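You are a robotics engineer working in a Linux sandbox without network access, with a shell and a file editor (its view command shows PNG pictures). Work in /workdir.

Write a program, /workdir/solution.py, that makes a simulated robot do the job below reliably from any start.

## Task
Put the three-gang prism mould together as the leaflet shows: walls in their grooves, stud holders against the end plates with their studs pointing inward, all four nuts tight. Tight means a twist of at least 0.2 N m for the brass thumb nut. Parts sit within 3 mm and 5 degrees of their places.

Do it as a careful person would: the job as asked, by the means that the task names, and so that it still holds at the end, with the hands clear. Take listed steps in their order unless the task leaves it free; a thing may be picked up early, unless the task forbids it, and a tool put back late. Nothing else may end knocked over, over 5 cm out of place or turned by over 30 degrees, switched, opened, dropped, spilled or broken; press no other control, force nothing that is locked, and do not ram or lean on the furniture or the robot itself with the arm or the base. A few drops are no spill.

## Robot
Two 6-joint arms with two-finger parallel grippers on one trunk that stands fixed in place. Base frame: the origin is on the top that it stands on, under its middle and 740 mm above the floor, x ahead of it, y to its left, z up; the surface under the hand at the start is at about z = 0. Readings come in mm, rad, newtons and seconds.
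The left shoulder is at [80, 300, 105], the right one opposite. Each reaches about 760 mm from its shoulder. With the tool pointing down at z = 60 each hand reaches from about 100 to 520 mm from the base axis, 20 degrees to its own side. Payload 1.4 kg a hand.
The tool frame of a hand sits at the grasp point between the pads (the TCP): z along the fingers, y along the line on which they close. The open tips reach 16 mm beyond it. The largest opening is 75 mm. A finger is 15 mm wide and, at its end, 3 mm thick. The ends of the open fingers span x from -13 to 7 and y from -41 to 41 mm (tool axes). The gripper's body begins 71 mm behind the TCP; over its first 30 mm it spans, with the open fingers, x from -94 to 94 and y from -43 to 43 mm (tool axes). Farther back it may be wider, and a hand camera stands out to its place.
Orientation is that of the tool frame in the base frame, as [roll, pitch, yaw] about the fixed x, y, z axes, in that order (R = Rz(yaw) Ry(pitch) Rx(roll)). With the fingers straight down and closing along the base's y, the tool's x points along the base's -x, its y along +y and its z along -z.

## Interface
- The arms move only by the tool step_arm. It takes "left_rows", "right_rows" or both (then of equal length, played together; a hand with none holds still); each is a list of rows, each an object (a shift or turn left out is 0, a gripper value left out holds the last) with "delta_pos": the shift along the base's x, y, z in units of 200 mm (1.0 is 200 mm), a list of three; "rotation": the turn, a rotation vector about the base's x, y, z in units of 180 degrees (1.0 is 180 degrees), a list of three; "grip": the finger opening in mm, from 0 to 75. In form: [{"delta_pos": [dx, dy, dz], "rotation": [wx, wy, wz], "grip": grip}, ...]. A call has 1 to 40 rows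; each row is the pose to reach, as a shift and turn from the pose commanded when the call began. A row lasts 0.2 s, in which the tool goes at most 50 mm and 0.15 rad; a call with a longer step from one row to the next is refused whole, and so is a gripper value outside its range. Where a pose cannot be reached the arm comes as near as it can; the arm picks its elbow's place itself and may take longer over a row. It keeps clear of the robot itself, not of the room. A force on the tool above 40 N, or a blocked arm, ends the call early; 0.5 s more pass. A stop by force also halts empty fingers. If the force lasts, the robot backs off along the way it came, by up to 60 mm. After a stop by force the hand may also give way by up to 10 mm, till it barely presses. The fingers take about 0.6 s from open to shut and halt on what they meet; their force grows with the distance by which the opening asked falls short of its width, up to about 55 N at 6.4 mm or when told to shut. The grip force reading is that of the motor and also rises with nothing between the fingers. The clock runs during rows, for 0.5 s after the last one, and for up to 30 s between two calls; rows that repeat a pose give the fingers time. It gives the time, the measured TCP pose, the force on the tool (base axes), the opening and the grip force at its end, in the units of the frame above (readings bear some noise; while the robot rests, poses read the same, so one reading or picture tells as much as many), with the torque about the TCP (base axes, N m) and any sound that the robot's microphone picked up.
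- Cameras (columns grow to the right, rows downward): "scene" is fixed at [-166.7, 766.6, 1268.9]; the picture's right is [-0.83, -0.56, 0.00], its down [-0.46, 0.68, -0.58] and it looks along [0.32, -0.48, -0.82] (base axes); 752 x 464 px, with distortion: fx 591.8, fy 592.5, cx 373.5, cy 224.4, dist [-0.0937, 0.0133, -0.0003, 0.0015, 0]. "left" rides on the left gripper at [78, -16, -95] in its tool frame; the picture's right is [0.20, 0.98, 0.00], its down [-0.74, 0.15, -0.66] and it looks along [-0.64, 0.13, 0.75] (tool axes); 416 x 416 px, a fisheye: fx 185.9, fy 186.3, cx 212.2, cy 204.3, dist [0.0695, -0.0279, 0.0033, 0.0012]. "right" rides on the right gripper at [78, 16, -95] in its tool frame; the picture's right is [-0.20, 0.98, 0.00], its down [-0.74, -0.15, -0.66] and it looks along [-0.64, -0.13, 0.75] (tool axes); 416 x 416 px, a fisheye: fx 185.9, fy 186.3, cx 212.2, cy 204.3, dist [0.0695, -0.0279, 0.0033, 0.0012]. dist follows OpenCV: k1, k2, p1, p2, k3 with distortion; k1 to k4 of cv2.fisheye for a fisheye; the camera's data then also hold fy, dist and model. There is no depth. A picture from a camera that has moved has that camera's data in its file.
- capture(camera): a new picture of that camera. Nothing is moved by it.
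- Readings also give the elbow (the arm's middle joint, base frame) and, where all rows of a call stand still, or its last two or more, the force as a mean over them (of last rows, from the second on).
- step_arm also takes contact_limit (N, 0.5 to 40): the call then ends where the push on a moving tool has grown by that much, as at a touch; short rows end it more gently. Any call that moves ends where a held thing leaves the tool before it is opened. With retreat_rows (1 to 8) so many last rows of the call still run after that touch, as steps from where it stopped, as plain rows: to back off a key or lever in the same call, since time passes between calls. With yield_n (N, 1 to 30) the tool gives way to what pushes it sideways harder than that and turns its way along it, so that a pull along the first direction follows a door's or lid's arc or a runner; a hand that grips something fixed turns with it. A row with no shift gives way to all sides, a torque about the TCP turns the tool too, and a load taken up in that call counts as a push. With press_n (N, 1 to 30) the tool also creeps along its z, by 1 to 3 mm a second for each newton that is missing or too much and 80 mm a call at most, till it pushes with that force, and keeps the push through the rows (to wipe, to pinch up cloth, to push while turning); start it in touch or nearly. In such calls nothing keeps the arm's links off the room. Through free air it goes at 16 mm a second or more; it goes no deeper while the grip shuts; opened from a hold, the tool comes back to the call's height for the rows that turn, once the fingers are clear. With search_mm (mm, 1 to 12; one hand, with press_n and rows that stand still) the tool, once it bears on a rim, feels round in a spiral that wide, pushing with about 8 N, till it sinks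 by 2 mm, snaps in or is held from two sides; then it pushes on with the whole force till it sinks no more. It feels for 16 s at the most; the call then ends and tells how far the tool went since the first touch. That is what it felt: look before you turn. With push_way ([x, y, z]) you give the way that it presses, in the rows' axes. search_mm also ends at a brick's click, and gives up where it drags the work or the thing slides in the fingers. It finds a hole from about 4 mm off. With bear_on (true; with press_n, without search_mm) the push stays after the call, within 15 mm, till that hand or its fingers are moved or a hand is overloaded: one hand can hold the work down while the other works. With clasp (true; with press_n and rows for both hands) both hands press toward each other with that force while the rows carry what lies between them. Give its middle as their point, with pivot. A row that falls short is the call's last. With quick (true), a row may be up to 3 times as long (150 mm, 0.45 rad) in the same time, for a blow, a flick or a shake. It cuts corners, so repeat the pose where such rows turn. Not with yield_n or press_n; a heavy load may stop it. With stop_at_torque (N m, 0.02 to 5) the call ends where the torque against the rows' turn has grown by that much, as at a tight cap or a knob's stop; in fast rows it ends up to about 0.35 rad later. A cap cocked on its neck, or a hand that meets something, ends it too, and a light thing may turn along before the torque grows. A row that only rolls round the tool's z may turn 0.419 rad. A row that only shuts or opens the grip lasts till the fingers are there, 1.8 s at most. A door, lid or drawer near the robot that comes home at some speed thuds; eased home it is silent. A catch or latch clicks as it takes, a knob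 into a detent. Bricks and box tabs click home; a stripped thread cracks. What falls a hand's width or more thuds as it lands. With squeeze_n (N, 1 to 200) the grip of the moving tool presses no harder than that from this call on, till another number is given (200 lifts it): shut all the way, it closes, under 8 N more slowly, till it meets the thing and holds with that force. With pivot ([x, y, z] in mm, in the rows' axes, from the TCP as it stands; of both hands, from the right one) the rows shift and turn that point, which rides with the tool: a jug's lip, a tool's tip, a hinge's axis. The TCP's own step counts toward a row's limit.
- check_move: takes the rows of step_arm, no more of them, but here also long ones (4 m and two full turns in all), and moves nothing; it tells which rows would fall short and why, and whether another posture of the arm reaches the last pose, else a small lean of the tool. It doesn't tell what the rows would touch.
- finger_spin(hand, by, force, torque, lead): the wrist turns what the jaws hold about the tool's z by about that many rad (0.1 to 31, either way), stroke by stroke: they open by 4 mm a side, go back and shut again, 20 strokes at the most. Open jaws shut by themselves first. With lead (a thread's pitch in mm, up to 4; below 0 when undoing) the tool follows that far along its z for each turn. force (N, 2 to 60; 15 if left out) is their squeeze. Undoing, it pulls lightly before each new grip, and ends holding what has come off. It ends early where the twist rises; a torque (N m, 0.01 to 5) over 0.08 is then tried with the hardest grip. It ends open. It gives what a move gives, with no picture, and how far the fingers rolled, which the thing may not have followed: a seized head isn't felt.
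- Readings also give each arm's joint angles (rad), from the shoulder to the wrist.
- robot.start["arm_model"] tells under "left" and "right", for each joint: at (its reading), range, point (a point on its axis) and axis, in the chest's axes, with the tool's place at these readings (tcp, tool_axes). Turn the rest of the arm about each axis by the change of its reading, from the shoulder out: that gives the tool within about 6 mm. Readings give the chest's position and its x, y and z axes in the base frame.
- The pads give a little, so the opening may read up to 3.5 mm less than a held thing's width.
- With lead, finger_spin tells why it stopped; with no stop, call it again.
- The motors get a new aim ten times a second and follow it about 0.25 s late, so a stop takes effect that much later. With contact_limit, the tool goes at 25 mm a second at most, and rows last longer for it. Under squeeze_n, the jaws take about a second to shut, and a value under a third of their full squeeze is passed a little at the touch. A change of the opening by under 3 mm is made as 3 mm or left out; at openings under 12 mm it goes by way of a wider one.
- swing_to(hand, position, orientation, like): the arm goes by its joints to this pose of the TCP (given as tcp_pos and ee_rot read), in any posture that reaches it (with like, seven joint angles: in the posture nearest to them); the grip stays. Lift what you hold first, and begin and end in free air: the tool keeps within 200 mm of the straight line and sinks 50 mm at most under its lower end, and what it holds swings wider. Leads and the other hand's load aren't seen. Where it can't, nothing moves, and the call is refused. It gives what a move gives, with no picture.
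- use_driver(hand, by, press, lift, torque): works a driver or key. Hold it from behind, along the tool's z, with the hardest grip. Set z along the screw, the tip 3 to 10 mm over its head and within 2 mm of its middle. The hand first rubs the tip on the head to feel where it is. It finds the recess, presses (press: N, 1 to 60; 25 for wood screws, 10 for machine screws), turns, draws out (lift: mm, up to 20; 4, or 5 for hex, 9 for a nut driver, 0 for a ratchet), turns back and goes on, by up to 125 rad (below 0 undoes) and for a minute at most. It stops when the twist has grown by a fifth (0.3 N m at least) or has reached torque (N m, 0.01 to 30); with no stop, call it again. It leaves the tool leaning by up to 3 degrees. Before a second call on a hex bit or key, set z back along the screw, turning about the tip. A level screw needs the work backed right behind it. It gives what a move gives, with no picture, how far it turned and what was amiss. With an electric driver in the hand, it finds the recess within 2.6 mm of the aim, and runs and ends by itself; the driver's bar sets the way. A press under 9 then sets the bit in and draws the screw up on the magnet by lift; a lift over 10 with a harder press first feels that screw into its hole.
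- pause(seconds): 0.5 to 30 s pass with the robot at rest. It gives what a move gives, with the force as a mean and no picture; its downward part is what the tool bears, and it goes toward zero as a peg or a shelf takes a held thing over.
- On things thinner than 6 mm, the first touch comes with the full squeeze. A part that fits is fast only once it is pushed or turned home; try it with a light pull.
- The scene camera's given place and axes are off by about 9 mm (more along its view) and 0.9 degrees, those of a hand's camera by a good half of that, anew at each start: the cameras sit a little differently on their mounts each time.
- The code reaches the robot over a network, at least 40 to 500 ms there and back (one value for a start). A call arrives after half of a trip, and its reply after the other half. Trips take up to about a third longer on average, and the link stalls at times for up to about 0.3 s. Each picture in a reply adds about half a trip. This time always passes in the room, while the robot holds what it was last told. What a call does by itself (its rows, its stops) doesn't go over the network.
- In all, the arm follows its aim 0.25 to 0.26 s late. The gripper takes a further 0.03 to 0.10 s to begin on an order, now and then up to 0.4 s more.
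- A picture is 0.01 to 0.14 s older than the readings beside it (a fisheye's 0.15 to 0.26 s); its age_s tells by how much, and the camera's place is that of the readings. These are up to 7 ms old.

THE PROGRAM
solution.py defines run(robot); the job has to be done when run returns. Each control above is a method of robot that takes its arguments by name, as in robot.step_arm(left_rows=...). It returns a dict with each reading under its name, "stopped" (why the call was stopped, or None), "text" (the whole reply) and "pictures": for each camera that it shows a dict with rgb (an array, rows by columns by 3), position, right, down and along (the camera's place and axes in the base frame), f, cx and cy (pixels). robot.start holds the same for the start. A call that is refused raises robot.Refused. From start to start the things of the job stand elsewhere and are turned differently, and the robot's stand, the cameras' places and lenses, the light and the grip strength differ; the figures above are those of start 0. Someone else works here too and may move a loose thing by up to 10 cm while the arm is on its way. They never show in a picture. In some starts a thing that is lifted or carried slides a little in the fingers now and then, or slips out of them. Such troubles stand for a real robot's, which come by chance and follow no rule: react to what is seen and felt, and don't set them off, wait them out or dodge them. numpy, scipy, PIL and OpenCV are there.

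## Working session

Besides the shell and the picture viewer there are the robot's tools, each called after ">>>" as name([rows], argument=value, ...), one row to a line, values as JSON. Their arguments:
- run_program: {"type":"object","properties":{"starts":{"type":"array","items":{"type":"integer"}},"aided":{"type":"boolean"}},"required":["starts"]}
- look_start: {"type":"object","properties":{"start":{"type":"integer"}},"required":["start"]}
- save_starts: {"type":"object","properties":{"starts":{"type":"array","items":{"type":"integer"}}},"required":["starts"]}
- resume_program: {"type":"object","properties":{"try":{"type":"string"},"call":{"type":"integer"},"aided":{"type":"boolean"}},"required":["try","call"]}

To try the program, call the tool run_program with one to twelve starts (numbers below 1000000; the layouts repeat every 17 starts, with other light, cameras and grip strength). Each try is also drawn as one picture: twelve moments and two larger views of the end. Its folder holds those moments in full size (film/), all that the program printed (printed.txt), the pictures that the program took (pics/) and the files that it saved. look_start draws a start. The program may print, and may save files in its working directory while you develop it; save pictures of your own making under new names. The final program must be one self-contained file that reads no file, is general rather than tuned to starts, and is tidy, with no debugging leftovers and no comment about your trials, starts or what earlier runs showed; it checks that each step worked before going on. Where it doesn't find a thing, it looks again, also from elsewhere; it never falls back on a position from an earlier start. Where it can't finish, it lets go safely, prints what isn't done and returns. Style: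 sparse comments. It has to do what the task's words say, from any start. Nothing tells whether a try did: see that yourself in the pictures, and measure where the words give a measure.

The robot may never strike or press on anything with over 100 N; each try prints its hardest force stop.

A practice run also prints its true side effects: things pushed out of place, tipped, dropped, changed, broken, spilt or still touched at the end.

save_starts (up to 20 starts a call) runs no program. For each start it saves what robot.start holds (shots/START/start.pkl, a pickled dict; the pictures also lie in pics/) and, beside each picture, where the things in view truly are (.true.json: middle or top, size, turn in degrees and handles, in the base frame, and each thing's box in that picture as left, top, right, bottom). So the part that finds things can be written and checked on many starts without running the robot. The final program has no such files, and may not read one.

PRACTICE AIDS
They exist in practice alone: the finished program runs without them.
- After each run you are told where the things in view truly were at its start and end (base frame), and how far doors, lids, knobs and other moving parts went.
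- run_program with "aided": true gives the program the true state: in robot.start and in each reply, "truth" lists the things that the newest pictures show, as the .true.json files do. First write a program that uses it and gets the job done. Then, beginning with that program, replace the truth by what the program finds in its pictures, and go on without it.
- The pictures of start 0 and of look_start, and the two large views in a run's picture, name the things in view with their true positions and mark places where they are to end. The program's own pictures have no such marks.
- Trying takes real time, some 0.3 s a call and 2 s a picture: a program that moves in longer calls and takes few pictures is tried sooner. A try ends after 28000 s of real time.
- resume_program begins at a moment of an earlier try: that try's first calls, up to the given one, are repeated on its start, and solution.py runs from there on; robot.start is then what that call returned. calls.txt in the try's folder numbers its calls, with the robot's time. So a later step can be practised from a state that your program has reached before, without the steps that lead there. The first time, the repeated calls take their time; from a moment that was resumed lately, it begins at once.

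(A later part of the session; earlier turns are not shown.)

```bash
cd /workdir; cat runs/053_start88/log.txt | tail -40; cat src/d_arm.py; cat src/e_plan.py
```

```text
[75 187s] TEXT head pan, tilt: [-0.169, 1.007]
[76 187s] explore 8.38 68.16
[76 187s] bench 1.00 588 624 396
[76 187s] route right 2 11.28 0
[77 194s] STOPPED stopped in row 20 (right hand): the arm was blocked; the commanded pose is now the measured one
[77 194s] TEXT head pan, tilt: [-0.169, 1.007] | stops so far: 1 | stopped in row 20 (right hand): the arm was blocked; the commanded pose is now the measured one
[78 195s] TEXT head pan, tilt: [-0.169, 1.007] | stops so far: 1
[78 195s] CRASH Traceback (most recent call last):
  File "<string>", line 5, in guarded
  File "solution.py", line 5, in <lambda>
    guarded(b, lambda: nut_test(b))
                       ~~~~~~~~^^^
  File "<string>", line 2, in nut_test
  File "/workdir/src/h_job.py", line 359, in prepare
    self.survey(self.views[:])
    ~~~~~~~~~~~^^^^^^^^^^^^^^^
  File "/workdir/src/fa_survey.py", line 295, in survey
    if not self.explore(self.table(), views, 3.5):
           ~~~~~~~~~~~~^^^^^^^^^^^^^^^^^^^^^^^^^^
  File "/workdir/src/fa_survey.py", line 163, in explore
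    if gain > least and self.visit(arm, [posture]) is not None:
                        ~~~~~~~~~~^^^^^^^^^^^^^^^^
  File "/workdir/src/f_bench.py", line 142, in visit
    self.travel(arm, posture)
    ~~~~~~~~~~~^^^^^^^^^^^^^^
  File "/workdir/src/f_bench.py", line 75, in travel
    self.route(arm, goal, speed)
    ~~~~~~~~~~^^^^^^^^^^^^^^^^^^
  File "/workdir/src/f_bench.py", line 110, in route
    arm.glide(arm.aim_for(q) + lead, speed, rest=int(q is way[-1]))
    ~~~~~~~~~^^^^^^^^^^^^^^^^^^^^^^^^^^^^^^^^^^^^^^^^^^^^^^^^^^^^^^
  File "/workdir/src/d_arm.py", line 184, in glide
    return self.play(np.vstack([rows] + [rows[-1]] * rest), **options)
           ~~~~~~~~~^^^^^^^^^^^^^^^^^^^^^^^^^^^^^^^^^^^^^^^^^^^^^^^^^^
  File "/workdir/src/d_arm.py", line 168, in play
    raise Trouble(stopped)
<run_path>.Trouble: stopped in row 20 (right hand): the arm was blocked; the commanded pose is now the measured one

[78 195s] CHECKPOINT 78
[78 195s] END cpu 19.77 real 167.17


# ---------------------------------------------------------------- one arm

DOWN = np.diag([-1.0, 1.0, -1.0])
STIFFNESS = np.array([80.0, 80.0, 80.0, 10.0, 10.0, 10.0])
FRICTION = np.array([6, 11, 10, 7, 7, 7]) / 1000
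# Joint offsets (rad), give of the four loaded joints (rad per N m) and shift of the arm's foot (mm).
ERROR_MEAN = np.r_[np.zeros(6), 0.0015, 0.008, 0.011, 0.015, np.zeros(3)]
ERROR_SPREAD = np.r_[0.02, 0.02, 0.03, 0.045, 0.035, 0.035, 0.002, 0.004, 0.008, 0.01, 8, 5, 6]
PARKING = 0.7
MAST = np.array([[(-45, -45, 0), (45, 45, 900)]], float)
# The room round the arms' feet and behind the mast that the robot keeps its hands out of.
GUARDED = np.array([box for y in (-300, 300) for box in ([(0, y - 60, 0), (120, y + 60, 150)], [(16, y - 118, 0), (104, y + 118, 58)])]
                   + [[(-600, -100, 0), (-110, 100, 900)]], float)
PARKED_ARM = np.array([[(-240, -68, 140), (195, 68, 460)], [(-110, -68, 0), (60, 68, 140)]], float)


class Trouble(Exception):
    """A step did not work out."""


class Blocked(Trouble):
    """A move was not begun, for want of room."""


def camera_mount(name):
    side = 1 if name == "right" else -1
    along = unit(np.array([-0.643, -0.133 * side, 0.7545]))
    right = np.array([-0.203 * side, 0.979, 0])
    right = unit(right - along * (along @ right))
    return frame((78, 16 * side, -95), np.stack([right, np.cross(along, right), along], 1))


class Arm:
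    """Moves an arm by its joints, and corrects its readings by a model of its errors that pictures teach."""

    def __init__(self, robot, name):
        self.robot, self.name = robot, name
        self.side = 1 if name == "left" else -1
        chest = frame(robot.start["chest position"], np.array(robot.start["chest axes"], float).T)
        self.chain = Chain(robot.start["arm_model"][name], chest)
        self.error = ERROR_MEAN.copy()
        self.mount = camera_mount(name)
        self.take(None, None)
        self.view = None
        self.opening = 75.0
        foot = self.chain.point[0] * (1, 1, 0)
        self.home = self.chain.inverse(frame(foot, Z * self.side * PARKING) @ frame((138, 0, 180), rot(-0.55 * Y) @ DOWN))[0]
        self.fence = [(PARKED_ARM, frame(foot * (1, -1, 0), -Z * self.side * PARKING)), (MAST, np.eye(4))]
        self.keep_out = [self.fence[0], (GUARDED, np.eye(4))]
        self.parked, self.adrift = True, False
        self.note(robot.start)
        self.aim = self.q.copy()

    def note(self, reply):
        read = lambda key: reply[self.name + key]
        pose = frame(read("_tcp_pos"), Rotation.from_euler("xyz", read("_ee_rot")).as_matrix())
        q = np.array(read("_joint angles"), float)[self.chain.used]
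        trust = np.repeat((0.0007 / 0.15, 0.0007 / 0.001), 3)
        J = trust[:, None] * self.chain.jacobian(q)
        self.q = q + np.linalg.solve(J.T @ J + np.eye(6), J.T @ (trust * gap(self.chain.forward(q), pose)))
        self.width, self.force = read("_gripper_width"), np.array(read("_contact_force"), float)
        self.reply = reply

    def call(self, control, **arguments):
        try:
            self.note(getattr(self.robot, control)(**arguments))
        except self.robot.Refused as refusal:
            raise Trouble("the %s arm refused a move (%s)" % (self.name, refusal))

    def torques(self, q, own=True):
        """Gravity's torque on each joint (N m) from the load and, if asked, the arm's own weight."""
        points, axes = self.chain.joints(q)
        tool = self.chain.forward(q)
        weights = [(apply(tool, self.load[1]), self.load[0], 6)]
        if own:
            weights += [(points[..., 1:3, :].mean(-2), 1.2, 2), (points[..., 2:4, :].mean(-2), 1.0, 3), (points[..., 3, :], 0.45, 4),
                        (apply(tool, (-44, 0, -166)), 0.4, 5), (apply(tool, (-35, 0, -100)), 0.9, 6)]
        return sum(np.sum(axes * np.cross(at[..., None, :] - points, -0.00981 * mass * Z), -1) * (np.arange(6) < borne)
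                   for at, mass, borne in weights)

    def bend(self, q):
        return self.error[:6] + np.r_[0, self.error[6:10], 0] * self.torques(q)

    def pose(self, q=None):
        """Where the tool truly is at these readings of the joints."""
        q = self.q if q is None else q
        return shifted(self.chain.forward(q + self.bend(q)), self.error[10:])

    def error_slope(self, q):
        J = self.chain.jacobian(q + self.bend(q))
        return np.hstack([J, (J * self.torques(q))[:, 1:5], np.eye(6)[:, :3]])

    def solve(self, T):
        """Joint readings for a batch of tool poses, and the room (rad) that is left to the joints' stops."""
        true, stretch, _ = self.chain.inverse(shifted(T, -self.error[10:]))
        q = true - self.bend(true - self.bend(true))
        low, high = self.chain.range.T
        low = np.maximum(low, np.where(np.arange(6) == 2, self.chain.straight + 0.2, low))
        room = np.minimum(q - low, high - q).min(-1)
        return q, np.where(stretch > 1, room, stretch / 200 - 0.2)

    def posture(self, T):
        """Joint readings for a tool pose, which must be in reach or no farther out of it than the hand is now."""
        q, room = self.solve(T)
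        if room < min(self.solve(self.pose())[1], 0) - 0.03:
            raise Blocked("a place is out of the %s arm's reach" % self.name)
        return q

    def hover(self, T, spare):
        """Joint readings for a tool pose, or for one so much higher if that is in reach."""
        q, room = self.solve(shifted(T, Z * spare))
        return q if room > 0.02 else self.posture(T)

    def stretched(self, q):
        """From 0 to 1, how near the arm is to full stretch, where it moves and feels least well."""
        return ramp(q[..., 2] - self.chain.straight, 0.85, 0.4)

    def bones(self, q):
        """Points along the turntable, the upper arm, the forearm (eight each) and the wrist."""
        points = np.moveaxis(self.chain.joints(q)[0] + self.error[10:], -2, 0)
        return np.concatenate([np.linspace(a, b, n, axis=-2) for a, b, n in zip(points, points[1:], (8, 8, 8, 3))], -2)

    def body(self):
        """Balls that cover the arm and its hand."""
        bones, hand = self.bones(self.q), hand_balls(self.name, self.opening)
        return np.vstack([bones, apply(self.pose(), hand[:, :3])]), np.r_[np.full(len(bones), 48), hand[:, 3] + 6]

    def elbow_room(self, q):
        """For each posture, the least gap of the arm to the other arm, the mast and the partition, and of the hand to its own arm."""
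        bones, hand = self.bones(q), hand_balls(self.name, self.opening)[-22:]
        own = np.linalg.norm(apply(self.pose(q), hand[:, :3])[:, :, None] - bones[:, None, 4:15], axis=-1) - hand[:, 3:] - 42
        return np.minimum(clearance(bones[:, 8:], 40, self.fence), own.min((1, 2)))

    def aim_for(self, q):
        """The command under which the joints come to these readings with the load."""
        return q - self.torques(q, own=False) / STIFFNESS

    def drag(self, q):
        """How far the joints trail their command by friction."""
        return FRICTION + 0.15 * np.abs(self.aim_for(q) - q)

    def strides(self, path):
        """The length of each step of a path: its shift in mm, or a like measure of its turn."""
        steps = np.diff(self.chain.forward(path), axis=0)
        return np.maximum(np.linalg.norm(steps[:, :3, 3], axis=1), 219 * np.linalg.norm(steps[:, :3, :3], axis=(1, 2)))

    def play(self, aims, grip=None, **options):
        """Commands these joint angles and openings, row by row; False if the arm fell short or met the torque it was to stop at."""
        knots = np.vstack([self.aim, np.clip(np.atleast_2d(aims), *(self.chain.range + (0.01, -0.01)).T)])
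        counts = 1 + (self.strides(knots) / (128 if options.get("quick") else 43)).astype(int)
        aims = np.vstack([np.linspace(a, b, count + 1)[1:] for a, b, count in zip(knots, knots[1:], counts)])
        while len(aims):
            start = self.chain.forward(self.aim)
            steps = np.array([gap(start, T) for T in self.chain.forward(aims[:40])])
            for step, before in zip(steps[1:, 3:], steps[:, 3:]):
                step -= 2 * np.pi * unit(step) * (np.linalg.norm(step - before) > np.pi)
            rows = [dict(delta_pos=list(d[:3] / 200), rotation=list(d[3:] / np.pi)) for d in steps]
            for row, opening in zip(rows, () if grip is None else np.atleast_1d(grip)):
                row["grip"] = self.opening = float(opening)
            self.call("step_arm", **{self.name + "_rows": rows}, **options)
            self.aim, aims = aims[len(steps) - 1], aims[len(steps):]
            stopped = self.reply["stopped"]
            if stopped or "out of reach" in self.reply["text"]:
                self.anchor(self.aim_for(self.q))
                if stopped and "stop_at_torque" not in options:
                    raise Trouble(stopped)
                return False
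        if self.adrift:
            self.anchor(self.aim)
        return True

    def glide(self, aims, speed=200.0, rest=0, **options):
        """Commands a path through these joint angles that starts and ends gently (speed in mm/s)."""
        knots = np.vstack([self.aim, aims])
        t = np.linspace(0, len(knots) - 1, 20 * len(knots))
        path = np.stack([np.interp(t, np.arange(len(knots)), column) for column in knots.T], 1)
        length = np.r_[0, np.cumsum(self.strides(path) + 1e-9)]
        count = int(np.ceil(length[-1] / (0.2 * speed))) + (2 if length[-1] > 0.2 * speed else 0)
        pace = np.minimum(1, np.minimum(np.arange(count) + 0.6, np.arange(count)[::-1] + 0.6) / 2)
        marks = np.cumsum(pace) / pace.sum() * length[-1]
        rows = np.stack([np.interp(marks, length, column) for column in path.T], 1)
        return self.play(np.vstack([rows] + [rows[-1]] * rest), **options)

    def follow(self, tools, speed):
        """Takes the tool on from the first of these poses through the others, leading each joint by its friction."""
        path = np.array([self.posture(T) for T in tools])
        self.glide((self.aim_for(path) + 0.9 * self.drag(path) * np.sign(np.gradient(path, axis=0)))[1:], speed, rest=1)

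    def anchor(self, aim):
        """Gives an absolute command after a call that has moved the command by itself; if refused, again after the next move."""
        aim = np.clip(aim, *(self.chain.range + (0.01, -0.01)).T)
        T = self.chain.forward(aim)
        try:
            self.call("swing_to", hand=self.name, position=list(T[:3, 3]), like=list(self.reply[self.name + "_joint angles"]),
                      orientation=list(Rotation.from_matrix(T[:3, :3]).as_euler("xyz")))
            self.aim, self.adrift = aim, False
        except Trouble:
            self.aim, self.adrift = self.q, True

    def press(self, aims, force):
        """Commands these joint angles while pushing down, and then rests on what it has met."""
        self.play(aims, press_n=force, push_way=[0, 0, -1])
        self.anchor(self.q)

    def grip(self, opening, squeeze=200):
        self.play([self.aim] * np.size(opening), opening, squeeze_n=squeeze)

    def take(self, part, held):
        """Notes what the hand carries, and its pose in the tool's frame."""
        self.part, self.held, self.taken = part, held, held
        self.load = (KINDS[part.kind].mass, apply(held, middle_of(part.kind))) if part else (0.0, np.zeros(3))

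    def look(self):
        view = View(self.robot.capture(camera=self.name)["pictures"][self.name], self.pose() @ self.mount)
        mask_hand(view, self.mount, self.width)
        self.view = view
        return view


# ---------------------------------------------------------------- room to move, grasps

def hand_balls(name, opening):
    """Centres and radii of balls that cover the hand, in the tool's frame."""
    levels = [(16.5, -5, 2.3), (11, -10, 3.3), (5, -16, 4.4), (-3, -23, 5.8), (-11, -30, 7.3), (-20, -38, 11), (-30, -46, 15),
              (-40, -55, 19), (-50, -64, 23)]
    finger = [(x, t, z) for z, far, thick in levels for x in np.linspace(far, 6.4, int((6.4 - far) / 7) + 2) for t in (0, thick)]
    balls = [np.c_[finger_points(finger, side, opening), np.zeros(len(finger))] for side in (-1, 1)]
    y = camera_mount(name)[1, 3]
    body = [(x, y, z, 10) for x, z in ((-56, -53), (-68, -53.5), (-82, -58)) for y in range(-30, 31, 12)]
    body += [(x, y, -74, 18) for x in (-82, -60, -38, -14) for y in (-33, -11, 11, 33)]
    body += [(80, y, -100, 28), (50, 0.7 * y, -115, 18), (20, 0.4 * y, -125, 18)]
    body += [(-44, 0, -110, 42), (-44, 0, -155, 42), (-44, 0, -205, 62)]
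    return np.vstack(balls + [body])


def part_balls(kind, radius):
    """Balls of this radius over a part's boxes."""
    grids = [np.stack(np.meshgrid(*[np.linspace(a, b, int((b - a) / 13) + 2) for a, b in box.T]), -1).reshape(-1, 3)
             for box in SHAPES[kind].boxes]
    points = np.vstack(grids)
    return np.c_[points, np.full(len(points), radius)]


def clearance(centres, radii, obstacles, floor=True):
    """For each set of balls in a batch, the least distance (up to 30 mm) to the table and the obstacles."""
    least = np.minimum((centres[..., 2] - radii).min(-1), 30) if floor else np.full(centres.shape[:-2], 30.0)
    flat, radii = centres.reshape(-1, 3), np.broadcast_to(radii, centres.shape[:-1]).ravel()
    owner = np.repeat(np.arange(least.size), centres.shape[-2])
    least = np.array(least).ravel()
    low, high = flat.min(0) - 95, flat.max(0) + 95
    for boxes, T in obstacles:
        corners = apply(T, boxes.mean((0, 1))) + np.outer((-1, 1), np.abs(T[:3, :3]) @ np.ptp(boxes, axis=(0, 1)))
        if (corners[0] > high).any() or (corners[1] < low).any():
            continue
        local = apply(inv(T), flat)
        outside = np.maximum(boxes[:, 0].min(0) - local, local - boxes[:, 1].max(0)).max(1)
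        near = np.flatnonzero(outside - radii < least[owner])
        d = np.maximum(boxes[:, 0] - local[near, None], local[near, None] - boxes[:, 1])
        distance = np.linalg.norm(np.maximum(d, 0), axis=-1) + np.minimum(d.max(-1), 0)
        np.minimum.at(least, owner[near], distance.min(1) - radii[near])
    return least.reshape(centres.shape[:-2])


def room_for(balls, poses, obstacles, floor=True):
    return clearance(apply(poses, balls[:, :3]), balls[:, 3], obstacles, floor)


def grasps(eye, tips, tilts, shifts=(0,), yaws=(0,)):
    """Tool poses that close along an upright part's y, with the fingertips at these heights and the camera above eye, and their costs."""
    corners = finger_points(FINGER_OUTLINE[1:4] + [(6.4, 0, 16.4)], 1, 0)
    poses, costs = [], []
    for tip, yaw, tilt, shift in product(tips, yaws, tilts, shifts):
        R = rot(Y * tilt * DEG) @ DOWN
        pad = R @ (0, 0, 6 if tip < 15 else 11)
        poses.append(frame(turn=Z * yaw * DEG) @ frame((shift - pad[0], 0, tip - (corners @ R.T)[:, 2].min()), R))
        costs.append((tilt / 20) ** 2 + abs(shift) / 8 + (tip - tips[0]) / 6)
    sighted = apply(np.array(poses), camera_mount("left")[:3, 3])[:, 2] > eye
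    return np.array(poses)[sighted], np.array(costs)[sighted]


def laid(kind, turn):
    """A part's pose when it is turned by so many degrees from upright and rests with its middle over the origin."""
    R = rot(turn * DEG)
    return frame(-Z * ((corners_of(kind) - middle_of(kind)) @ R[2]).min(), R) @ frame(-middle_of(kind))


ON_BACK = laid("holder", 90 * X)
ON_STUD = frame((0, 4, 0), -48 * DEG * X) @ frame((0, -4, 0))
# The ways in which a part that has fallen over is put down on its way back to upright, stage by stage, the last stage first.
# A nut may be let go 12 degrees short of upright or of its rim, and then tips the rest of the way.
STAGES = dict({kind: [[laid(kind, 90 * Y)]] for kind in ("end", "wall", "bar")}, holder=[[ON_BACK, ON_STUD]],
              nut=[[laid("nut", turn * Y) for turn in turns] for turns in ((12, -12), (90, -90, 102, -102), (180,))])
# How far the hand keeps back from a part that stands on end, before and after it holds it.
BACK = 50


def on_end(kind, pose):
    return np.ptp(corners_of(kind) @ pose[2, :3]) > 150


def long_grasps(kind, rolls, gap, *layout):
    """Grasps of a long part that lies rolled by these angles, which leave at least this gap between it and the hand's body."""
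    poses, costs = grasps(*layout)
    poses, costs = np.concatenate([inv(laid(kind, roll * X)) @ poses for roll in rolls]), np.tile(costs, len(rolls))
    body = hand_balls("left", 0)
    clear = room_for(body[body[:, 3] > 0], poses, [(SHAPES[kind].boxes, np.eye(4))], False) > gap
    return poses[clear], costs[clear]


def bay_grasps(tip):
    """Grasps of a holder by its faces, with the fingers midway between the walls of a bay."""
    poses, costs = grasps(75, (tip,), TILTS, yaws=(0, 180))
    corners = finger_points(FINGER_OUTLINE, 1, 0)
    outline = apply(poses, np.linspace(corners[:-1], corners[1:], 30).reshape(-1, 3))
    across = np.ma.masked_where(outline[..., 2] > HEIGHT + 2.5, outline[..., 0])
    poses[:, 0, 3] -= (across.min(1) + across.max(1)) / 2
    narrow = np.array(across.max(1) - across.min(1) < 31 + (29 - tip) / 4)
    return poses[narrow], costs[narrow]


def stud_grasps():
    """Grasps of a holder that lies on its back."""
    poses, costs = grasps(0, (10.5, 16), (-48, -26, -20, 0, 20, 26, 44), yaws=(90, 270))
    poses = inv(ON_BACK) @ poses
    return poses[poses[:, 2, 2] < 0.01], costs[poses[:, 2, 2] < 0.01]


def round_grasps():
    """Grasps across a nut's body from all round."""
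    poses = [frame(NUT_BODY, rot(Y * pitch * DEG) @ DOWN) @ frame(-depth * Z) for depth in (10, 14) for pitch in range(0, 360, 6)]
    return np.array(poses), np.repeat((0, 3), 60)


def upturned_grasps(*layout):
    """Grasps of a nut that lies upside down."""
    poses, costs = grasps(*layout)
    return inv(laid("nut", 180 * Y)) @ poses, costs


class Kind:
    """How a kind of part is handled: its name, its mass (kg), how deep it goes into its seat, the turns (degrees) that leave it
    looking the same, and sets of grasps with their widths: first those that seat it, then those that only fetch it."""

    def __init__(self, name, mass, depth, turns, *holds):
        self.name, self.mass, self.depth = name, mass, depth
        self.turns = np.array([np.eye(3)] + [rot(v * DEG) for v in turns])
        columns = [(poses, costs, np.full(len(costs), width), np.full(len(costs), i == 0)) for i, (width, poses, costs) in enumerate(holds)]
        self.grasps, self.costs, self.widths, self.seating = map(np.concatenate, zip(*columns))
        self.costs = np.where(self.seating, self.costs, 6 + self.costs / 2)


TILTS = range(-42, 43, 6)
FLIPS = (180 * X, 180 * Y, 180 * Z)
STANDING = (76, (12, 21), TILTS, (0, -9, 9, -18, 18))
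FALLEN = (46, (2.5,), range(-24, 25, 6), (0, -8, 8), (0, 180))
KINDS = dict(
    end=Kind("end plate", 0.70, 58, [180 * Y],
             (14, *long_grasps("end", [0], 1.5, *STANDING, (0, 180))),
             (40, *long_grasps("end", (90, -90), 10, *FALLEN))),
    wall=Kind("wall", 0.57, 40, FLIPS,
              (10, *long_grasps("wall", [0], 1.5, *STANDING)),
              (40, *long_grasps("wall", [90], 10, *FALLEN))),
    holder=Kind("stud holder", 0.11, 40, (90 * Y, 180 * Y, 270 * Y),
                (8, *bay_grasps(29)),
                (6, *stud_grasps()),
                (8, *grasps(0, (27,), (-48, 18, 24, 30, 36, 42), (0, -6, 6), (0, 180))),
                (39, *grasps(0, (20, 26), range(-36, 49, 12), (0, 4), (90, 270))),
                (39, *grasps(0, (20, 26), (-54, -66, -78), (-8,), (90, 270)))),
    bar=Kind("clamp bar", 0.40, 18, FLIPS,
             (30, *grasps(*FALLEN[:4])),
             (10, *long_grasps("bar", [90], 10, 46, (8,), *FALLEN[2:]))),
    nut=Kind("thumb nut", 0.07, 8, [a * Z for a in range(10, 360, 10)],
             (26, *grasps(30, (4,), range(-48, 49, 6))),
             (26, *grasps(30, (10.5,), range(-36, -5, 6), (0, 3, 6))),
             (26, *round_grasps()),
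             (26, *upturned_grasps(0, (2.3,), range(-42, 37, 6))),
             (16, *upturned_grasps(30, (11.5,), range(-36, -5, 6), (0, 3, 6)))))
# Grasps anywhere along a long part, which do for dragging it.
TOWS = {kind: long_grasps(kind, [0], 1.5, 30, tips, range(-60, 61, 6), (0, -40, 40, -60, 60, -76, 76), (0, 180))
        for kind, tips in dict(end=(14, 24), wall=(14, 24), bar=(2.5,)).items()}


def twins(kind, pose):
    """The poses that look the same as this one and stand as nearly upright as any of them."""
    poses = np.array([pose @ frame(middle_of(kind), R) @ frame(-middle_of(kind)) for R in KINDS[kind].turns])
    return poses[poses[:, 2, 2] > poses[:, 2, 2].max() - 0.1]


def off_table(kind, rest):
    """Which grasps keep the hand off the table while the part lies in this way."""
    return room_for(hand_balls("left", 30), rest @ KINDS[kind].grasps, []) > 1.2


def seats(kind):
    """The places of a kind of part, in the base plate's frame."""
    if kind == "end":
        return [flat_pose(s * STUD_X, 0, PLATE, s * np.pi / 2) for s in (1, -1)]
    if kind == "wall":
        return [flat_pose(0, y, PLATE, 0) for y in GROOVES]
    if kind == "holder":
        return [flat_pose(s * (STUD_X - 11), y, PLATE, s * np.pi / 2) for s in (1, -1) for y in BAYS]
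    if kind == "bar":
        return [flat_pose(s * STUD_X, 0, PLATE + HEIGHT, np.pi / 2) for s in (1, -1)]
    return [flat_pose(x, y, PLATE + HEIGHT + BAR, 0) for x in (STUD_X, -STUD_X) for y in (STUD_Y, -STUD_Y)]


def hold_costs(arm, tools, obstacles, lift, opening, strain=5, tall=False):
    """How awkward each of these tool poses is, also when lifted or drawn back from a tall part; infinite where it cannot be taken."""
    stack = np.stack([tools, shifted(tools, Z * lift)] + [shifted(tools @ frame(-BACK * Z), 12 * Z)] * bool(tall))
    q, room = arm.solve(stack)
    costs = np.where(room.min(0) > 0.05, 0.1 / np.maximum(room.min(0), 0.05), np.inf) + 4 * ramp(-arm.side * q[0, ..., 0], 1.1, 1.45)
    costs += strain * arm.stretched(q).max(0)
    opening = np.broadcast_to(opening, costs.shape)
    for width in np.unique(opening) if obstacles is not None else ():
        good = np.isfinite(costs) & (opening == width)
        if good.any():
            clear = room_for(hand_balls(arm.name, width), stack[:, good], obstacles + arm.keep_out).min(0)
            clear = np.minimum(clear, arm.elbow_room(q[2 if tall else 0, good]) + 6)
            costs[good] += np.where(clear > 1.2, (100 if tall else 3) / np.maximum(clear, 1.2), np.inf)
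    return costs
```

View /workdir/runs/053_start88/film.png

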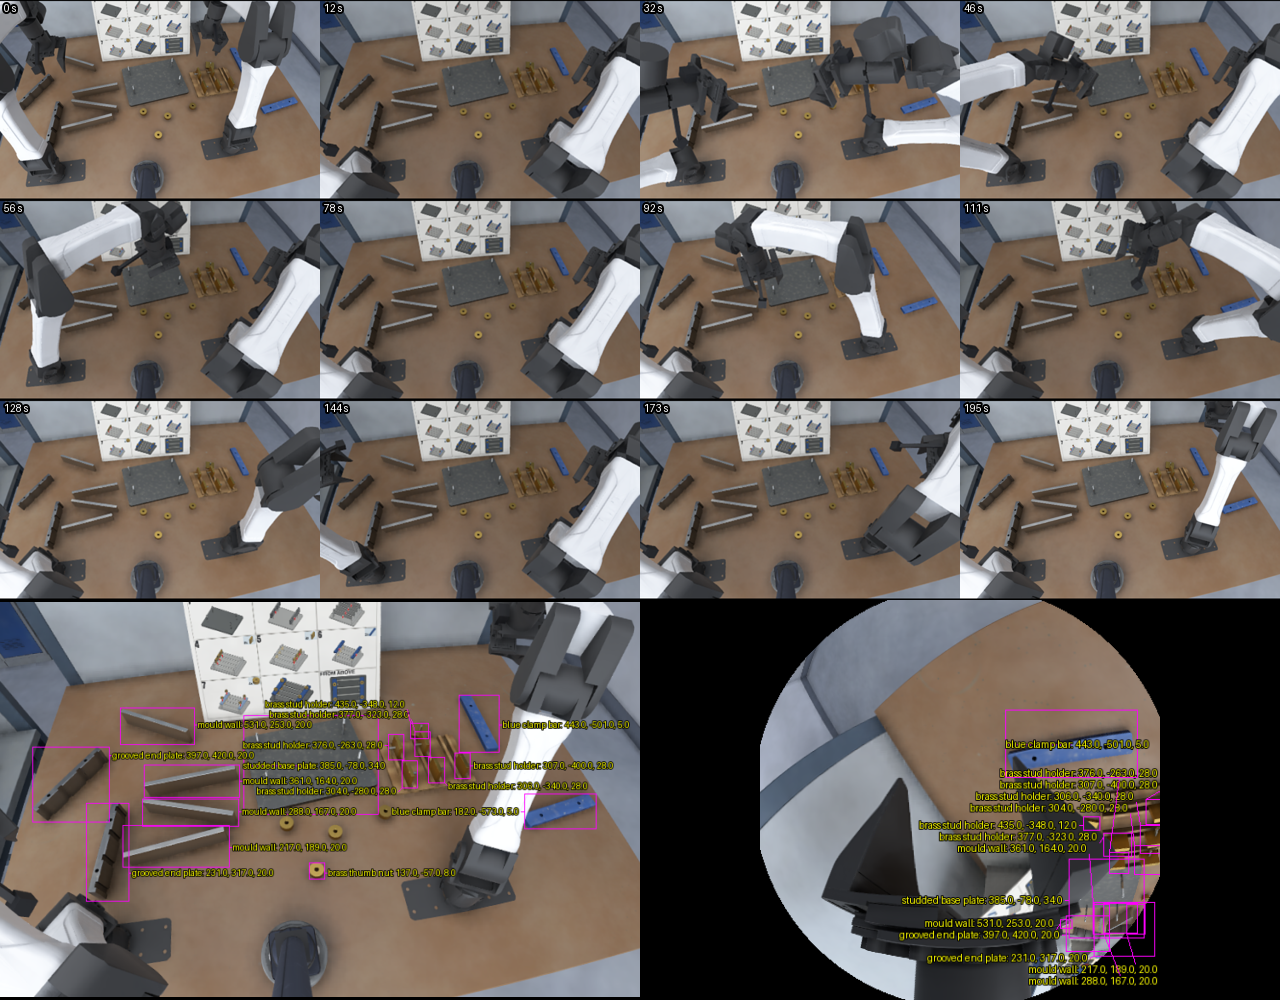

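```bash
cd /workdir; cat src/f_bench.py; sed -n 1,200p src/fa_survey.py; ls runs/053_start88/film runs/053_start88/ckpt
```

```text
# ---------------------------------------------------------------- the bench: what stands where, and how to get about

class Part:
    def __init__(self, kind, pose):
        self.kind, self.pose, self.shape = kind, pose, SHAPES[kind]
        self.seat, self.handled, self.fast = None, False, False
        self.doubtful = kind == "nut"


POSTS = np.array([*MAST] + [box for y in (-300, 300) for box in (
    [(20, y - 45, 0), (110, y + 45, 150)], [(22, y - 102, 0), (98, y + 102, 20)])], float)
PARTITION = np.array([[(-900, 85, 0), (900, 300, 900)]], float)
ARM_SLACK = prior((2, 2, 1.5), 0.6)


def slab(height):
    return np.array([[(-200, -900, 0), (1000, 900, height)]], float), np.eye(4)


class Bench:
    def __init__(self, robot):
        self.robot = robot
        self.arms = [Arm(robot, "left"), Arm(robot, "right")]
        self.parts = []
        self.base = self.leaflet = self.top = None
        self.sightings, self.views = [], []
        self.fixtures = [(POSTS, np.eye(4))]
        self.unseen = [slab(50)]
        self.hints, self.ghosts = [], []
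        self.upset, self.setbacks = False, 0
        self.rng = np.random.default_rng(0)

    def obstacles(self, *skip):
        return self.fixtures + self.unseen + [(p.shape.boxes, p.pose) for p in self.parts if p not in skip]

    def scenery(self, *skip):
        return [(p.shape, p.pose) for p in self.parts if p not in skip]

    def mould(self):
        return [self.base] + [p for p in self.parts if p.seat is not None]

    def look(self, arm):
        """A picture from a hand's camera, with a mask of what the robot leaves open."""
        view = arm.look()
        view.open = view.clear.copy()
        for other in self.arms:
            if other.part:
                other.part.pose = other.pose() @ other.held
            centres, radii = other.body()
            count = 16 if other is arm else None
            blot(view, view.open, centres[:count], radii[:count])
        return view

    def balls(self, arm):
        balls = hand_balls(arm.name, arm.opening)
        if arm.part:
            held = part_balls(arm.part.kind, 0)
            balls = np.vstack([balls, np.c_[apply(arm.held, held[:, :3]), held[:, 3]]])
        return balls

    def raised(self, arm, q, height):
        """A posture with the tool straight above where it is, or else with the arm lifted from the shoulder."""
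        T = arm.pose(q)
        rise = max(0.0, height - T[2, 3])
        up, room = arm.solve(shifted(T, Z * rise))
        return up if room > 0.05 else q + np.eye(6)[1] * rise / arm.chain.jacobian(q)[2, 1]

    def travel(self, arm, goal, speed=200.0):
        """Takes the hand to these joint readings on a way that keeps clear of everything."""
        for other in self.arms:
            if other is not arm and not other.parked:
                self.park(other)
        self.route(arm, goal, speed)

    def ways(self, arm, start, goal):
        """Lists of postures that lead to the goal: the plainest first, and then random detours."""
        yield [start, goal]
        for pull, height in ((0, 100), (0, 130), (0, 170), (0.5, 130), (1, 130)):
            ups = [self.raised(arm, q, height) for q in (start, goal)]
            pulled = [q + pull * (arm.home - q) * (0, 1, 1, 1, 0, 0) for q in ups]
            yield [start, ups[0]] + (pulled if pull else []) + [ups[1], goal]
        ups = np.array([self.raised(arm, q, 100) for q in (start, goal)])
        vias = ups + self.rng.random((400, 2, 1)) * (ups[::-1] - ups) / 2 + self.rng.normal(0, 0.25, (400, 2, 6))
        vias = vias[((arm.solve(arm.pose(vias))[1] > 0.1) & (arm.pose(vias)[..., 2, 3] > 110)).all(1)]
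        for first, second in vias[:40]:
            yield [start, ups[0], first, second, ups[1], goal]

    def route(self, arm, goal, speed=200.0):
        start, balls, obstacles = arm.q, self.balls(arm), self.obstacles(arm.part) + arm.keep_out
        room = lambda q: np.minimum(room_for(balls, arm.pose(q), obstacles), arm.elbow_room(q) + 18)
        ends = room(np.array([start, goal]))
        best = (-np.inf, None)
        for number, way in enumerate(self.ways(arm, start, goal)):
            path = np.vstack([np.linspace(a, b, 2 + int(np.abs(b - a).max() / 0.04)) for a, b in zip(way, way[1:])])
            poses = arm.pose(path)
            away = [np.linalg.norm(apply(poses, balls[::9, :3]) - apply(poses[i], balls[::9, :3]), axis=-1).max(-1) for i in (0, -1)]
            need = np.minimum(18, np.minimum(*[end - 1.5 + 0.15 * d for end, d in zip(ends, away)]))
            best = max(best, ((room(path) - need).min(), way), key=lambda entry: entry[0])
            if best[0] > (0 if number < 5 else -4):
                break
        log("route", arm.name, len(best[1]), best[0], number)  # dbg
        if best[0] < -8:
            raise Blocked("there is no free way for the %s hand" % arm.name)
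        arm.parked = False
        way = [q for q, before in zip(best[1][1:], best[1]) if np.abs(q - before).max() > 1e-3]
        for q in way:
            lead = arm.drag(q) * np.sign(q - arm.q) * (np.abs(q - arm.q) > 0.002)
            arm.glide(arm.aim_for(q) + lead, speed, rest=int(q is way[-1]))

    def park(self, arm):
        self.route(arm, arm.home)
        arm.parked = True

    def viewpoints(self, arm, target, distances, count, margin=29):
        """Random postures, clear of everything, in which the hand's camera has the target well in view."""
        rng, foot = self.rng, arm.chain.point[0]
        heading = np.arctan2(*(target - foot)[1::-1])
        R = (axis_turns(Z, heading) @ axis_turns(Y, rng.uniform(-0.75, 0.2, count)) @ axis_turns(X, rng.normal(0, 0.2, count))
             @ axis_turns(Z, rng.uniform(-1.8, 1.8, count)) @ DOWN)
        ray = unit(np.c_[rng.normal(0, 0.15, count), rng.uniform(-0.75, -0.2, count), np.ones(count)])
        sight = apply(arm.mount, ray * rng.uniform(*distances, (count, 1)))
        tools = np.tile(np.eye(4), (count, 1, 1))
        tools[:, :3, :3], tools[:, :3, 3] = R, target - (R @ sight[..., None])[..., 0]
        q, room = arm.solve(tools)
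        good = np.flatnonzero(room > 0.12)
        if len(good):
            room = room_for(self.balls(arm), tools[good], self.obstacles(arm.part) + arm.keep_out)
            good = good[(room >= margin) & (arm.elbow_room(q[good]) > 15)]
        return q[good], tools[good]

    def in_view(self, arm, tools, points):
        """Which points the hand's camera would show from each of these poses of the tool."""
        eyes = tools @ arm.mount
        return arm.view.shows(arm.view.project((points - eyes[:, None, :3, 3]) @ eyes[:, :3, :3]), arm.view.clear)

    def visit(self, arm, postures):
        """Goes to the first of these postures that has a free way to it, and gives its number."""
        for i, posture in enumerate(postures[:6]):
            try:
                self.travel(arm, posture)
                return i
            except Blocked:
                continue

    def overlook(self, arm, points, distances):
        """A picture from high over the middle of these points that shows them, or None."""
        middle = points.mean(0)
        postures, tools = self.viewpoints(arm, middle, distances, 2500)
        aside = np.linalg.norm(((tools @ arm.mount)[:, :3, 3] - middle)[:, :2], axis=1)
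        if self.visit(arm, postures[np.argsort(aside / 500 - self.in_view(arm, tools, points).mean(1))]) is not None:
            return self.look(arm)

    # ------------------------------------------------------------ calibration

    def find_mount(self, arm):
        """Where the camera sits on the hand, from the outline of the open fingers."""
        nominal = camera_mount(arm.name)
        view = View(self.robot.capture(camera=arm.name)["pictures"][arm.name], nominal)
        spread = joined(prior(3.5, 0.3), np.r_[6 * nominal[:3, 2], 0, 0, 0][:, None])
        for widen in (1, 2):
            fit = Fit([view], [(finger_shape(arm.width), np.eye(4))], spread * np.repeat((widen, 1), 3)[:, None], (0, 0, 0), seek=8)
            log("mount", arm.name, fit.nudge[:3], fit.support)  # dbg
            if fit.support > 0.85:
                arm.mount, arm.view = inv(fit.moved(np.eye(4))) @ nominal, view
                mask_hand(view, arm.mount, arm.width)
                return True
        return False

    def sight_base(self, arm, spread):
        view, tool = self.look(arm), arm.pose()
        fit = Fit([view], [(self.base.shape, self.base.pose)], spread, tool[:3, 3], self.scenery(self.base), seek=5)
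        show("calib", view, fit)  # dbg
        if fit.support > 0.7 and fit.seen > 50:
            noise = 3 * np.linalg.inv(fit.info + np.linalg.inv(4 * spread @ spread.T))
            self.note_base(arm, arm.q, view, inv(fit.moved(self.base.pose)) @ tool, noise)

    def note_base(self, arm, q, view, tool, noise):
        """Adds a sighting: joint readings, and the tool's pose in the base plate's frame that the view shows for them."""
        slack = arm.chain.jacobian(q) * (0.0015, 0.0015, 0.002, 0.004, 0.004, 0.004)
        noise = noise + slack @ slack.T + prior(0.3, 0.1) ** 2
        self.sightings.append((arm, q, tool, np.linalg.inv(np.linalg.cholesky(noise))))
        self.views.append(view)
        self.adjust()

    def adjust(self):
        """The arms' errors and the base plate's place that best explain all sightings of the plate."""
        spread = np.r_[ERROR_SPREAD, ERROR_SPREAD, 30, 30, 0.1]
        mean = np.r_[ERROR_MEAN, ERROR_MEAN, self.base.pose[:2, 3], yaw_of(self.base.pose)]
        state = np.r_[self.arms[0].error, self.arms[1].error, mean[26:]]
        for _ in range(3):
            rows, misses = [np.diag(1 / spread)], [(mean - state) / spread]
            for arm, q, tool, whiten in self.sightings:
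                T = self.base.pose @ tool
                miss = whiten @ gap(arm.pose(q), T)
                slope = np.zeros((6, 29))
                first = 13 * self.arms.index(arm)
                slope[:, first:first + 13] = arm.error_slope(q)
                slope[:, 26:] = -about(np.eye(6)[:, [0, 1, 5]], self.base.pose[:3, 3], T[:3, 3])
                trust = 1 / np.sqrt(1 + miss @ miss / 30) if len(self.sightings) > 3 else 1
                rows.append(trust * whiten @ slope)
                misses.append(trust * miss)
            state = state + np.linalg.lstsq(np.vstack(rows) * spread, np.concatenate(misses), rcond=None)[0] * spread
            self.arms[0].error, self.arms[1].error = state[:13], state[13:26]
            self.base.pose = flat_pose(state[26], state[27], 0, state[28])
        for view, (arm, _, tool, _) in zip(self.views, self.sightings):
            view.pose = self.base.pose @ tool @ arm.mount
        log("adjust", np.array([np.linalg.norm(m) for m in misses[1:]]).round(1))  # dbg

    def calibrate(self, arm, wanted=8):
        """Looks at the base plate from postures that tell most about the arm's errors."""
        known, before = np.eye(13), len(self.sightings)
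        for _ in range(2 * wanted):
            done = len(self.sightings) - before
            if done >= wanted:
                break
            postures, tools = self.viewpoints(arm, self.base.pose[:3, 3], (190, 300) if done else (260, 340), 600)
            shown = self.in_view(arm, tools, apply(self.base.pose, self.base.shape.samples[::9, 0] * (1.15, 1.15, 1))).mean(1)
            postures = postures[np.argsort(-shown)[:max(3, len(shown) * (done + 1) // (done + 4))]]
            postures = self.rng.permutation(postures)[:60]
            slopes = np.array([np.linalg.solve(prior(1, 0.3), arm.error_slope(q)) * ERROR_SPREAD for q in postures])
            order = np.argsort([0.3 * np.abs(q - arm.q).max() - np.linalg.slogdet(known + s.T @ s)[1] for q, s in zip(postures, slopes)])
            taken = self.visit(arm, postures[order])
            if taken is not None:
                known += slopes[order[taken]].T @ slopes[order[taken]]
                self.sight_base(arm, prior(14, 2.5) if done < 2 else prior(6, 1.8) if done < 4 else prior(3, 1))
        log("error", arm.name, arm.error[:10] * 1000, arm.error[10:], self.base.pose[:2, 3], yaw_of(self.base.pose) / DEG)  # dbg
        if len(self.sightings) - before < wanted / 2:
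            raise Trouble("the %s hand's camera does not make out the base plate" % arm.name)


# ---------------------------------------------------------------- finding the parts

class Survey(Bench):
    def put_leaflet(self, pose):
        """Notes the leaflet, and the partition that stands behind it."""
        self.leaflet = Part("leaflet", pose)
        self.parts = [p for p in self.parts if p.kind != "leaflet"] + [self.leaflet]
        self.fixtures[1:] = [(PARTITION, flat_pose(pose[0, 3], pose[1, 3], 0, yaw_of(pose)))]
        for arm in self.arms:
            arm.fence[2:] = self.fixtures[1:]

    def fold_up(self):
        """Draws both arms in and finds where their cameras sit."""
        for arm in self.arms:
            self.route(arm, np.r_[arm.q[0], arm.home[1:]])
            found = self.find_mount(arm)
            for pan in (0.5, -0.4, 1):
                if not found:
                    self.route(arm, arm.home * (pan, 1, 1, 1, 1, 1))
                    found = self.find_mount(arm)
            self.park(arm)
            if not found:
                raise Trouble("the %s hand's camera does not make out its fingers" % arm.name)

    def spot_base(self, view):
        """The base plate's best fit to a view whose pitch is known only roughly: its merit, its pose as seen and as on the table."""
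        eye, results = view.pose, [(0, None, None)]
        for pitch in range(-13, 9, 3):
            view.pose = turned(eye, eye[:3, 3], eye[:3, 0] * pitch * DEG)
            for _, T in Hunt(view, "base", lambda _: -12, self.rng).run(view.open, 1, (15, 0.02, 0.02))[:2]:
                fit = Fit([view], [(SHAPES["base"], T)], prior(8, 2), T[:3, 3])
                T = fit.moved(T)
                flat = turned(T, eye[:3, 3], np.cross(T[:3, 2], Z))
                merit = fit.merit * min(fit.seen / 60, 1) * ramp(abs(flat[2, 3]), 45, 20)
                results.append((merit, eye @ inv(view.pose) @ T, flat_pose(flat[0, 3], flat[1, 3], 0, yaw_of(flat))))
        view.pose = eye
        return max(results, key=lambda entry: entry[0])

    def glances(self):
        """Pictures from postures that are drawn in too far to meet anything, each with its arm and joint readings."""
        for pan in (-0.7, -1.3):
            for arm in self.arms:
                aside = self.rng.uniform(0, 0.5) * (self.setbacks > 0)
                self.route(arm, arm.home * (pan + aside, 1, 1, 1, 1, 1) - (0, 0, 0, 0.35 - aside / 2, 0, 0))
            for arm in self.arms:
                yield arm, self.look(arm), arm.q

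    def find_base(self):
        """Notes the base plate where two or more glances agree on it."""
        for arm in self.arms:
            arm.error = ERROR_MEAN.copy()
        found = [(*self.spot_base(view), arm, view, q) for arm, view, q in self.glances()]
        found = [entry for entry in found if entry[0] > 0.5]
        alike = lambda A, B: np.linalg.norm((A - B)[:2, 3]) < 75 and abs(A[:3, 0] @ B[:3, 0]) > 0.98
        log("base", [(round(f[0], 2), *f[2][:2, 3].round(), round(yaw_of(f[2]) / DEG)) for f in found])  # dbg
        found = max(([entry for entry in found if alike(entry[2], first[2])] for first in found),
                    key=lambda group: sum(entry[0] for entry in group), default=[])
        if len(found) < 2:
            raise Trouble("the base plate is not to be seen")
        flat = found[0][2]
        self.base = Part("base", flat @ frame(turn=Z * np.pi * (flat[1, 0] < 0)))
        self.parts, self.sightings, self.views = [self.base], [], []
        for _, seen, _, arm, view, q in found:
            seen = seen @ frame(turn=Z * np.pi * (seen[:3, 0] @ self.base.pose[:3, 0] < 0))
            self.note_base(arm, q, view, inv(seen) @ view.pose @ inv(arm.mount), prior(4, 1) ** 2)

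    def find_leaflet(self):
        """Gives the pose, in the base plate's frame, of the leaflet that stands behind it."""
        results = []
        for view in self.views:
            for _, T in Hunt(view, "leaflet", lambda _: 0, self.rng).run(view.open, count=5000)[:5]:
                ahead = flat_pose(T[0, 3], T[1, 3], 0, yaw_of(T)) @ frame((0, -215, 0))
                if np.linalg.norm((ahead - self.base.pose)[:3, 3]) < 200:
                    fits = [Fit([other], [(SHAPES["leaflet"], T)], prior((12, 12, 6), (1, 1, 2)), T[:3, 3]) for other in self.views]
                    merits = np.array([max(fit.merit, 0.01) for fit in fits])
                    results.append((merits.mean(), nudged(T, np.average([fit.nudge for fit in fits], 0, merits ** 3))))
        merit, T = max(results, key=lambda entry: entry[0], default=(0, None))
        log("leaflet", [(round(s, 2), *T[:3, 3].round()) for s, T in sorted(results, key=lambda e: -e[0])])  # dbg
        if merit < 0.25:
            raise Trouble("the leaflet is not to be seen")
        return inv(self.base.pose) @ T

    def get_bearings(self):
        """Finds the base plate and the leaflet, and calibrates both arms on the plate."""
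        self.find_base()
        leaflet, rough = self.find_leaflet(), len(self.views)
        self.put_leaflet(self.base.pose @ leaflet)
        for arm in self.arms:
            self.unseen = [slab(50), (SHAPES["leaflet"].boxes + [[(-25, 0, 0), (25, 25, 25)]], self.leaflet.pose)]
            self.calibrate(arm)
            self.put_leaflet(self.base.pose @ leaflet)
        del self.sightings[:rough], self.views[:rough]
        self.adjust()
        self.put_leaflet(self.base.pose @ leaflet)

    # ------------------------------------------------------------ where to look

    def find_edges(self, views):
        """Notes the bench top's frame and how far it reaches to the sides and the front, from where the views show its colour."""
        grid = np.array([(x, y, 0.0) for x in range(-840, 841, 12) for y in range(-560, 441, 12)])
        middle = self.fixtures[1][1] @ frame((0, -300, 0))
        votes, weights = np.full(len(grid), 0.001), np.full(len(grid), 0.005)
        for view in views:
            P = apply(inv(view.pose) @ middle, grid)
            uv = view.project(P)
            weight = view.shows(uv, view.open) * (P[:, 2] > 0) * (300 / np.linalg.norm(P, axis=1)) ** 4
            votes += weight * (1 - 2 * np.maximum(sample(view.colour("steel"), uv), sample(view.colour("blue"), uv)))
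            weights += weight
        options = []
        for yaw in np.arange(-12, 13) * DEG:
            x, y, _ = (grid @ rot(Z * yaw)).T
            sums = [np.bincount((out[band] / 12).astype(int), (votes / weights)[band]).cumsum() for out, band in (
                (-x, (x < 0) & (abs(y) < 320)), (x, (x > 0) & (abs(y) < 320)), (-y, (y < 0) & (abs(x) < 480)))]
            step = sum(np.take(s, s.argmax() + np.array([-3, 0, 3]), mode="clip") @ (-1, 2, -1) for s in sums)
            options.append((step, yaw, [12 * s.argmax() + 12 for s in sums]))
        _, yaw, (left, right, front) = max(options)
        self.top = middle @ frame(turn=Z * yaw), np.array([(-max(left, 450), -max(front, 360)), (max(right, 450), 370)])
        log("bench", yaw / DEG, left, right, front)  # dbg

    def on_bench(self, points, margin=0):
        local, (low, high) = apply(inv(self.top[0]), points)[..., :2], self.top[1]
        return ((local > low + margin) & (local < high - margin)).all(-1)

    def table(self):
        """Points over the bench top that nothing fixed covers."""
        points = np.array([(x, y, 20.0) for x in range(-140, 900, 40) for y in range(-760, 761, 40)])
        points = points[self.on_bench(points, 20)]
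        return points[clearance(points[:, None], np.zeros(1), self.fixtures + [(self.leaflet.shape.boxes, self.leaflet.pose)], False) > 15]

    def covered(self, view, eyes, points, mask):
        """How well a camera like the view's, at each of these poses, shows each point within a mask."""
        P = (points - eyes[:, None, :3, 3]) @ eyes[:, :3, :3]
        distance = np.linalg.norm(P, axis=-1)
        steep = (eyes[:, None, 2, 3] - points[:, 2]) / distance
        return (view.shows(view.project(P), mask) * ramp(distance, 520, 340) * ramp(steep, 0.45, 0.7)
                * ramp(P[..., 2] / distance, 0.42, 0.68))

    def shown(self, view, points, *skip):
        return self.covered(view, view.pose[None], points, view.open)[0] * ~hidden(points, view.pose[:3, 3], self.scenery(*skip))

    def best_views(self, kind, T, views, count=3):
        points = apply(T, corners_of(kind))
        worth = [self.shown(v, points, self.leaflet).mean() / np.linalg.norm(v.pose[:3, 3] - T[:3, 3]) for v in views]
        return [views[i] for i in np.argsort(worth)[::-1][:count] if worth[i] >= 0.3 * max(worth)]

    def explore(self, points, views, least):
        """Adds the picture that does most to show each of these points twice with its surroundings, if one is worth taking."""
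        inner = lambda mask: cv2.erode(mask, cv2.getStructuringElement(cv2.MORPH_ELLIPSE, (31, 31)))
        shown = [self.covered(view, view.pose[None], points, inner(view.open))[0] for view in views]
        wanted = np.clip(1 - 0.65 * sum(shown, np.zeros(len(points))), 0, 1)
        options = []
        for arm in [arm for arm in self.arms if arm.part] or self.arms:
            mine = wanted * (np.linalg.norm(points - arm.chain.point[0], axis=1) < 850)
            for target in points[self.rng.choice(len(points), 10, p=mine / mine.sum())] if mine.sum() > 0.1 else []:
                postures, tools = self.viewpoints(arm, target, (230, 430), 80)
                if len(postures):
                    gain = np.minimum(0.65 * self.covered(arm.view, tools @ arm.mount, points, inner(arm.view.clear)), wanted).sum(1)
                    gain *= (0.75 if arm.parked else 1) / (1 + 0.1 * np.abs(postures - arm.q).max(1))
                    options.append((gain.max(), arm, postures[gain.argmax()]))
        for gain, arm, posture in sorted(options, key=lambda entry: -entry[0])[:5]:
            if gain > least and self.visit(arm, [posture]) is not None:
                views.append(self.look(arm))
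                log("explore", gain, wanted.sum())  # dbg
                show("survey", views[-1])  # dbg
                return True
        return False

    # ------------------------------------------------------------ what the pictures show

    def floor(self, places):
        """The height of what lies under these places: the table, the rack or the mould."""
        height = np.zeros(len(places))
        for part in self.mould() + [p for p in self.parts if p.kind == "rack"]:
            size = part.shape.boxes[0, 1]
            inside = (np.abs(apply(inv(part.pose), np.c_[places, height])[:, :2]) < size[:2]).all(1)
            height[inside] = np.maximum(height[inside], part.pose[2, 3] + size[2])
        return height

    def fresh(self, view, kind, loose):
        """The pixels that show the bench, less those that known things of this kind's colour take up."""
        h, w = view.mask.shape
        eye, grid = view.pose[:3, 3], np.stack(np.meshgrid(np.arange(2, w, 4), np.arange(2, h, 4)), -1)
        rays = view.rays(grid.reshape(-1, 2)) @ view.pose[:3, :3].T
        ground = eye + rays * (-eye[2] / np.minimum(rays[:, 2:], -0.01))
        free = self.on_bench(ground, -20) & (rays[:, 2] < -0.3)
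        known = [p for p in self.parts if p is self.leaflet or COLOURS[p.kind] == COLOURS[kind] and not (loose and p is self.base)]
        for boxes, T in self.fixtures[:1] + [(p.shape.boxes, p.pose) for p in known]:
            free[free] = ~blocked(apply(inv(T), ground[free]), apply(inv(T), eye), boxes + [[-4] * 3, [4] * 3])
        return view.open * cv2.resize(free.reshape(grid.shape[:2]).astype(np.uint8), (w, h), interpolation=cv2.INTER_NEAREST)

    def rested(self, kind, T, within=6):
        """The pose near this one in which the part rests on what is under it, and level if it is so within these degrees."""
        middle, R = apply(T, middle_of(kind)), T[:3, :3]
        ups = [R @ rot(-X * rest * DEG) @ up for rest in RESTS[kind] for up in (Z, -Z)] + [R @ X, -R @ X]
        up = max(ups + [unit(Z - R[:, 2] * R[2, 2])] * (kind == "nut"), key=lambda up: up[2])
        if up[2] > np.cos(within * DEG):
            R = rot(unit(np.cross(up, Z)) * np.arccos(min(up[2], 1))) @ R
        points = (part_balls(kind, 0)[:, :3] - middle_of(kind)) @ R.T
runs/053_start88/ckpt:
78.pkl

runs/053_start88/film:
00_0s.png
01_12s.png
02_32s.png
03_46s.png
04_56s.png
05_78s.png
06_92s.png
07_111s.png
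08_128s.png
09_144s.png
10_173s.png
11_195s.png
```

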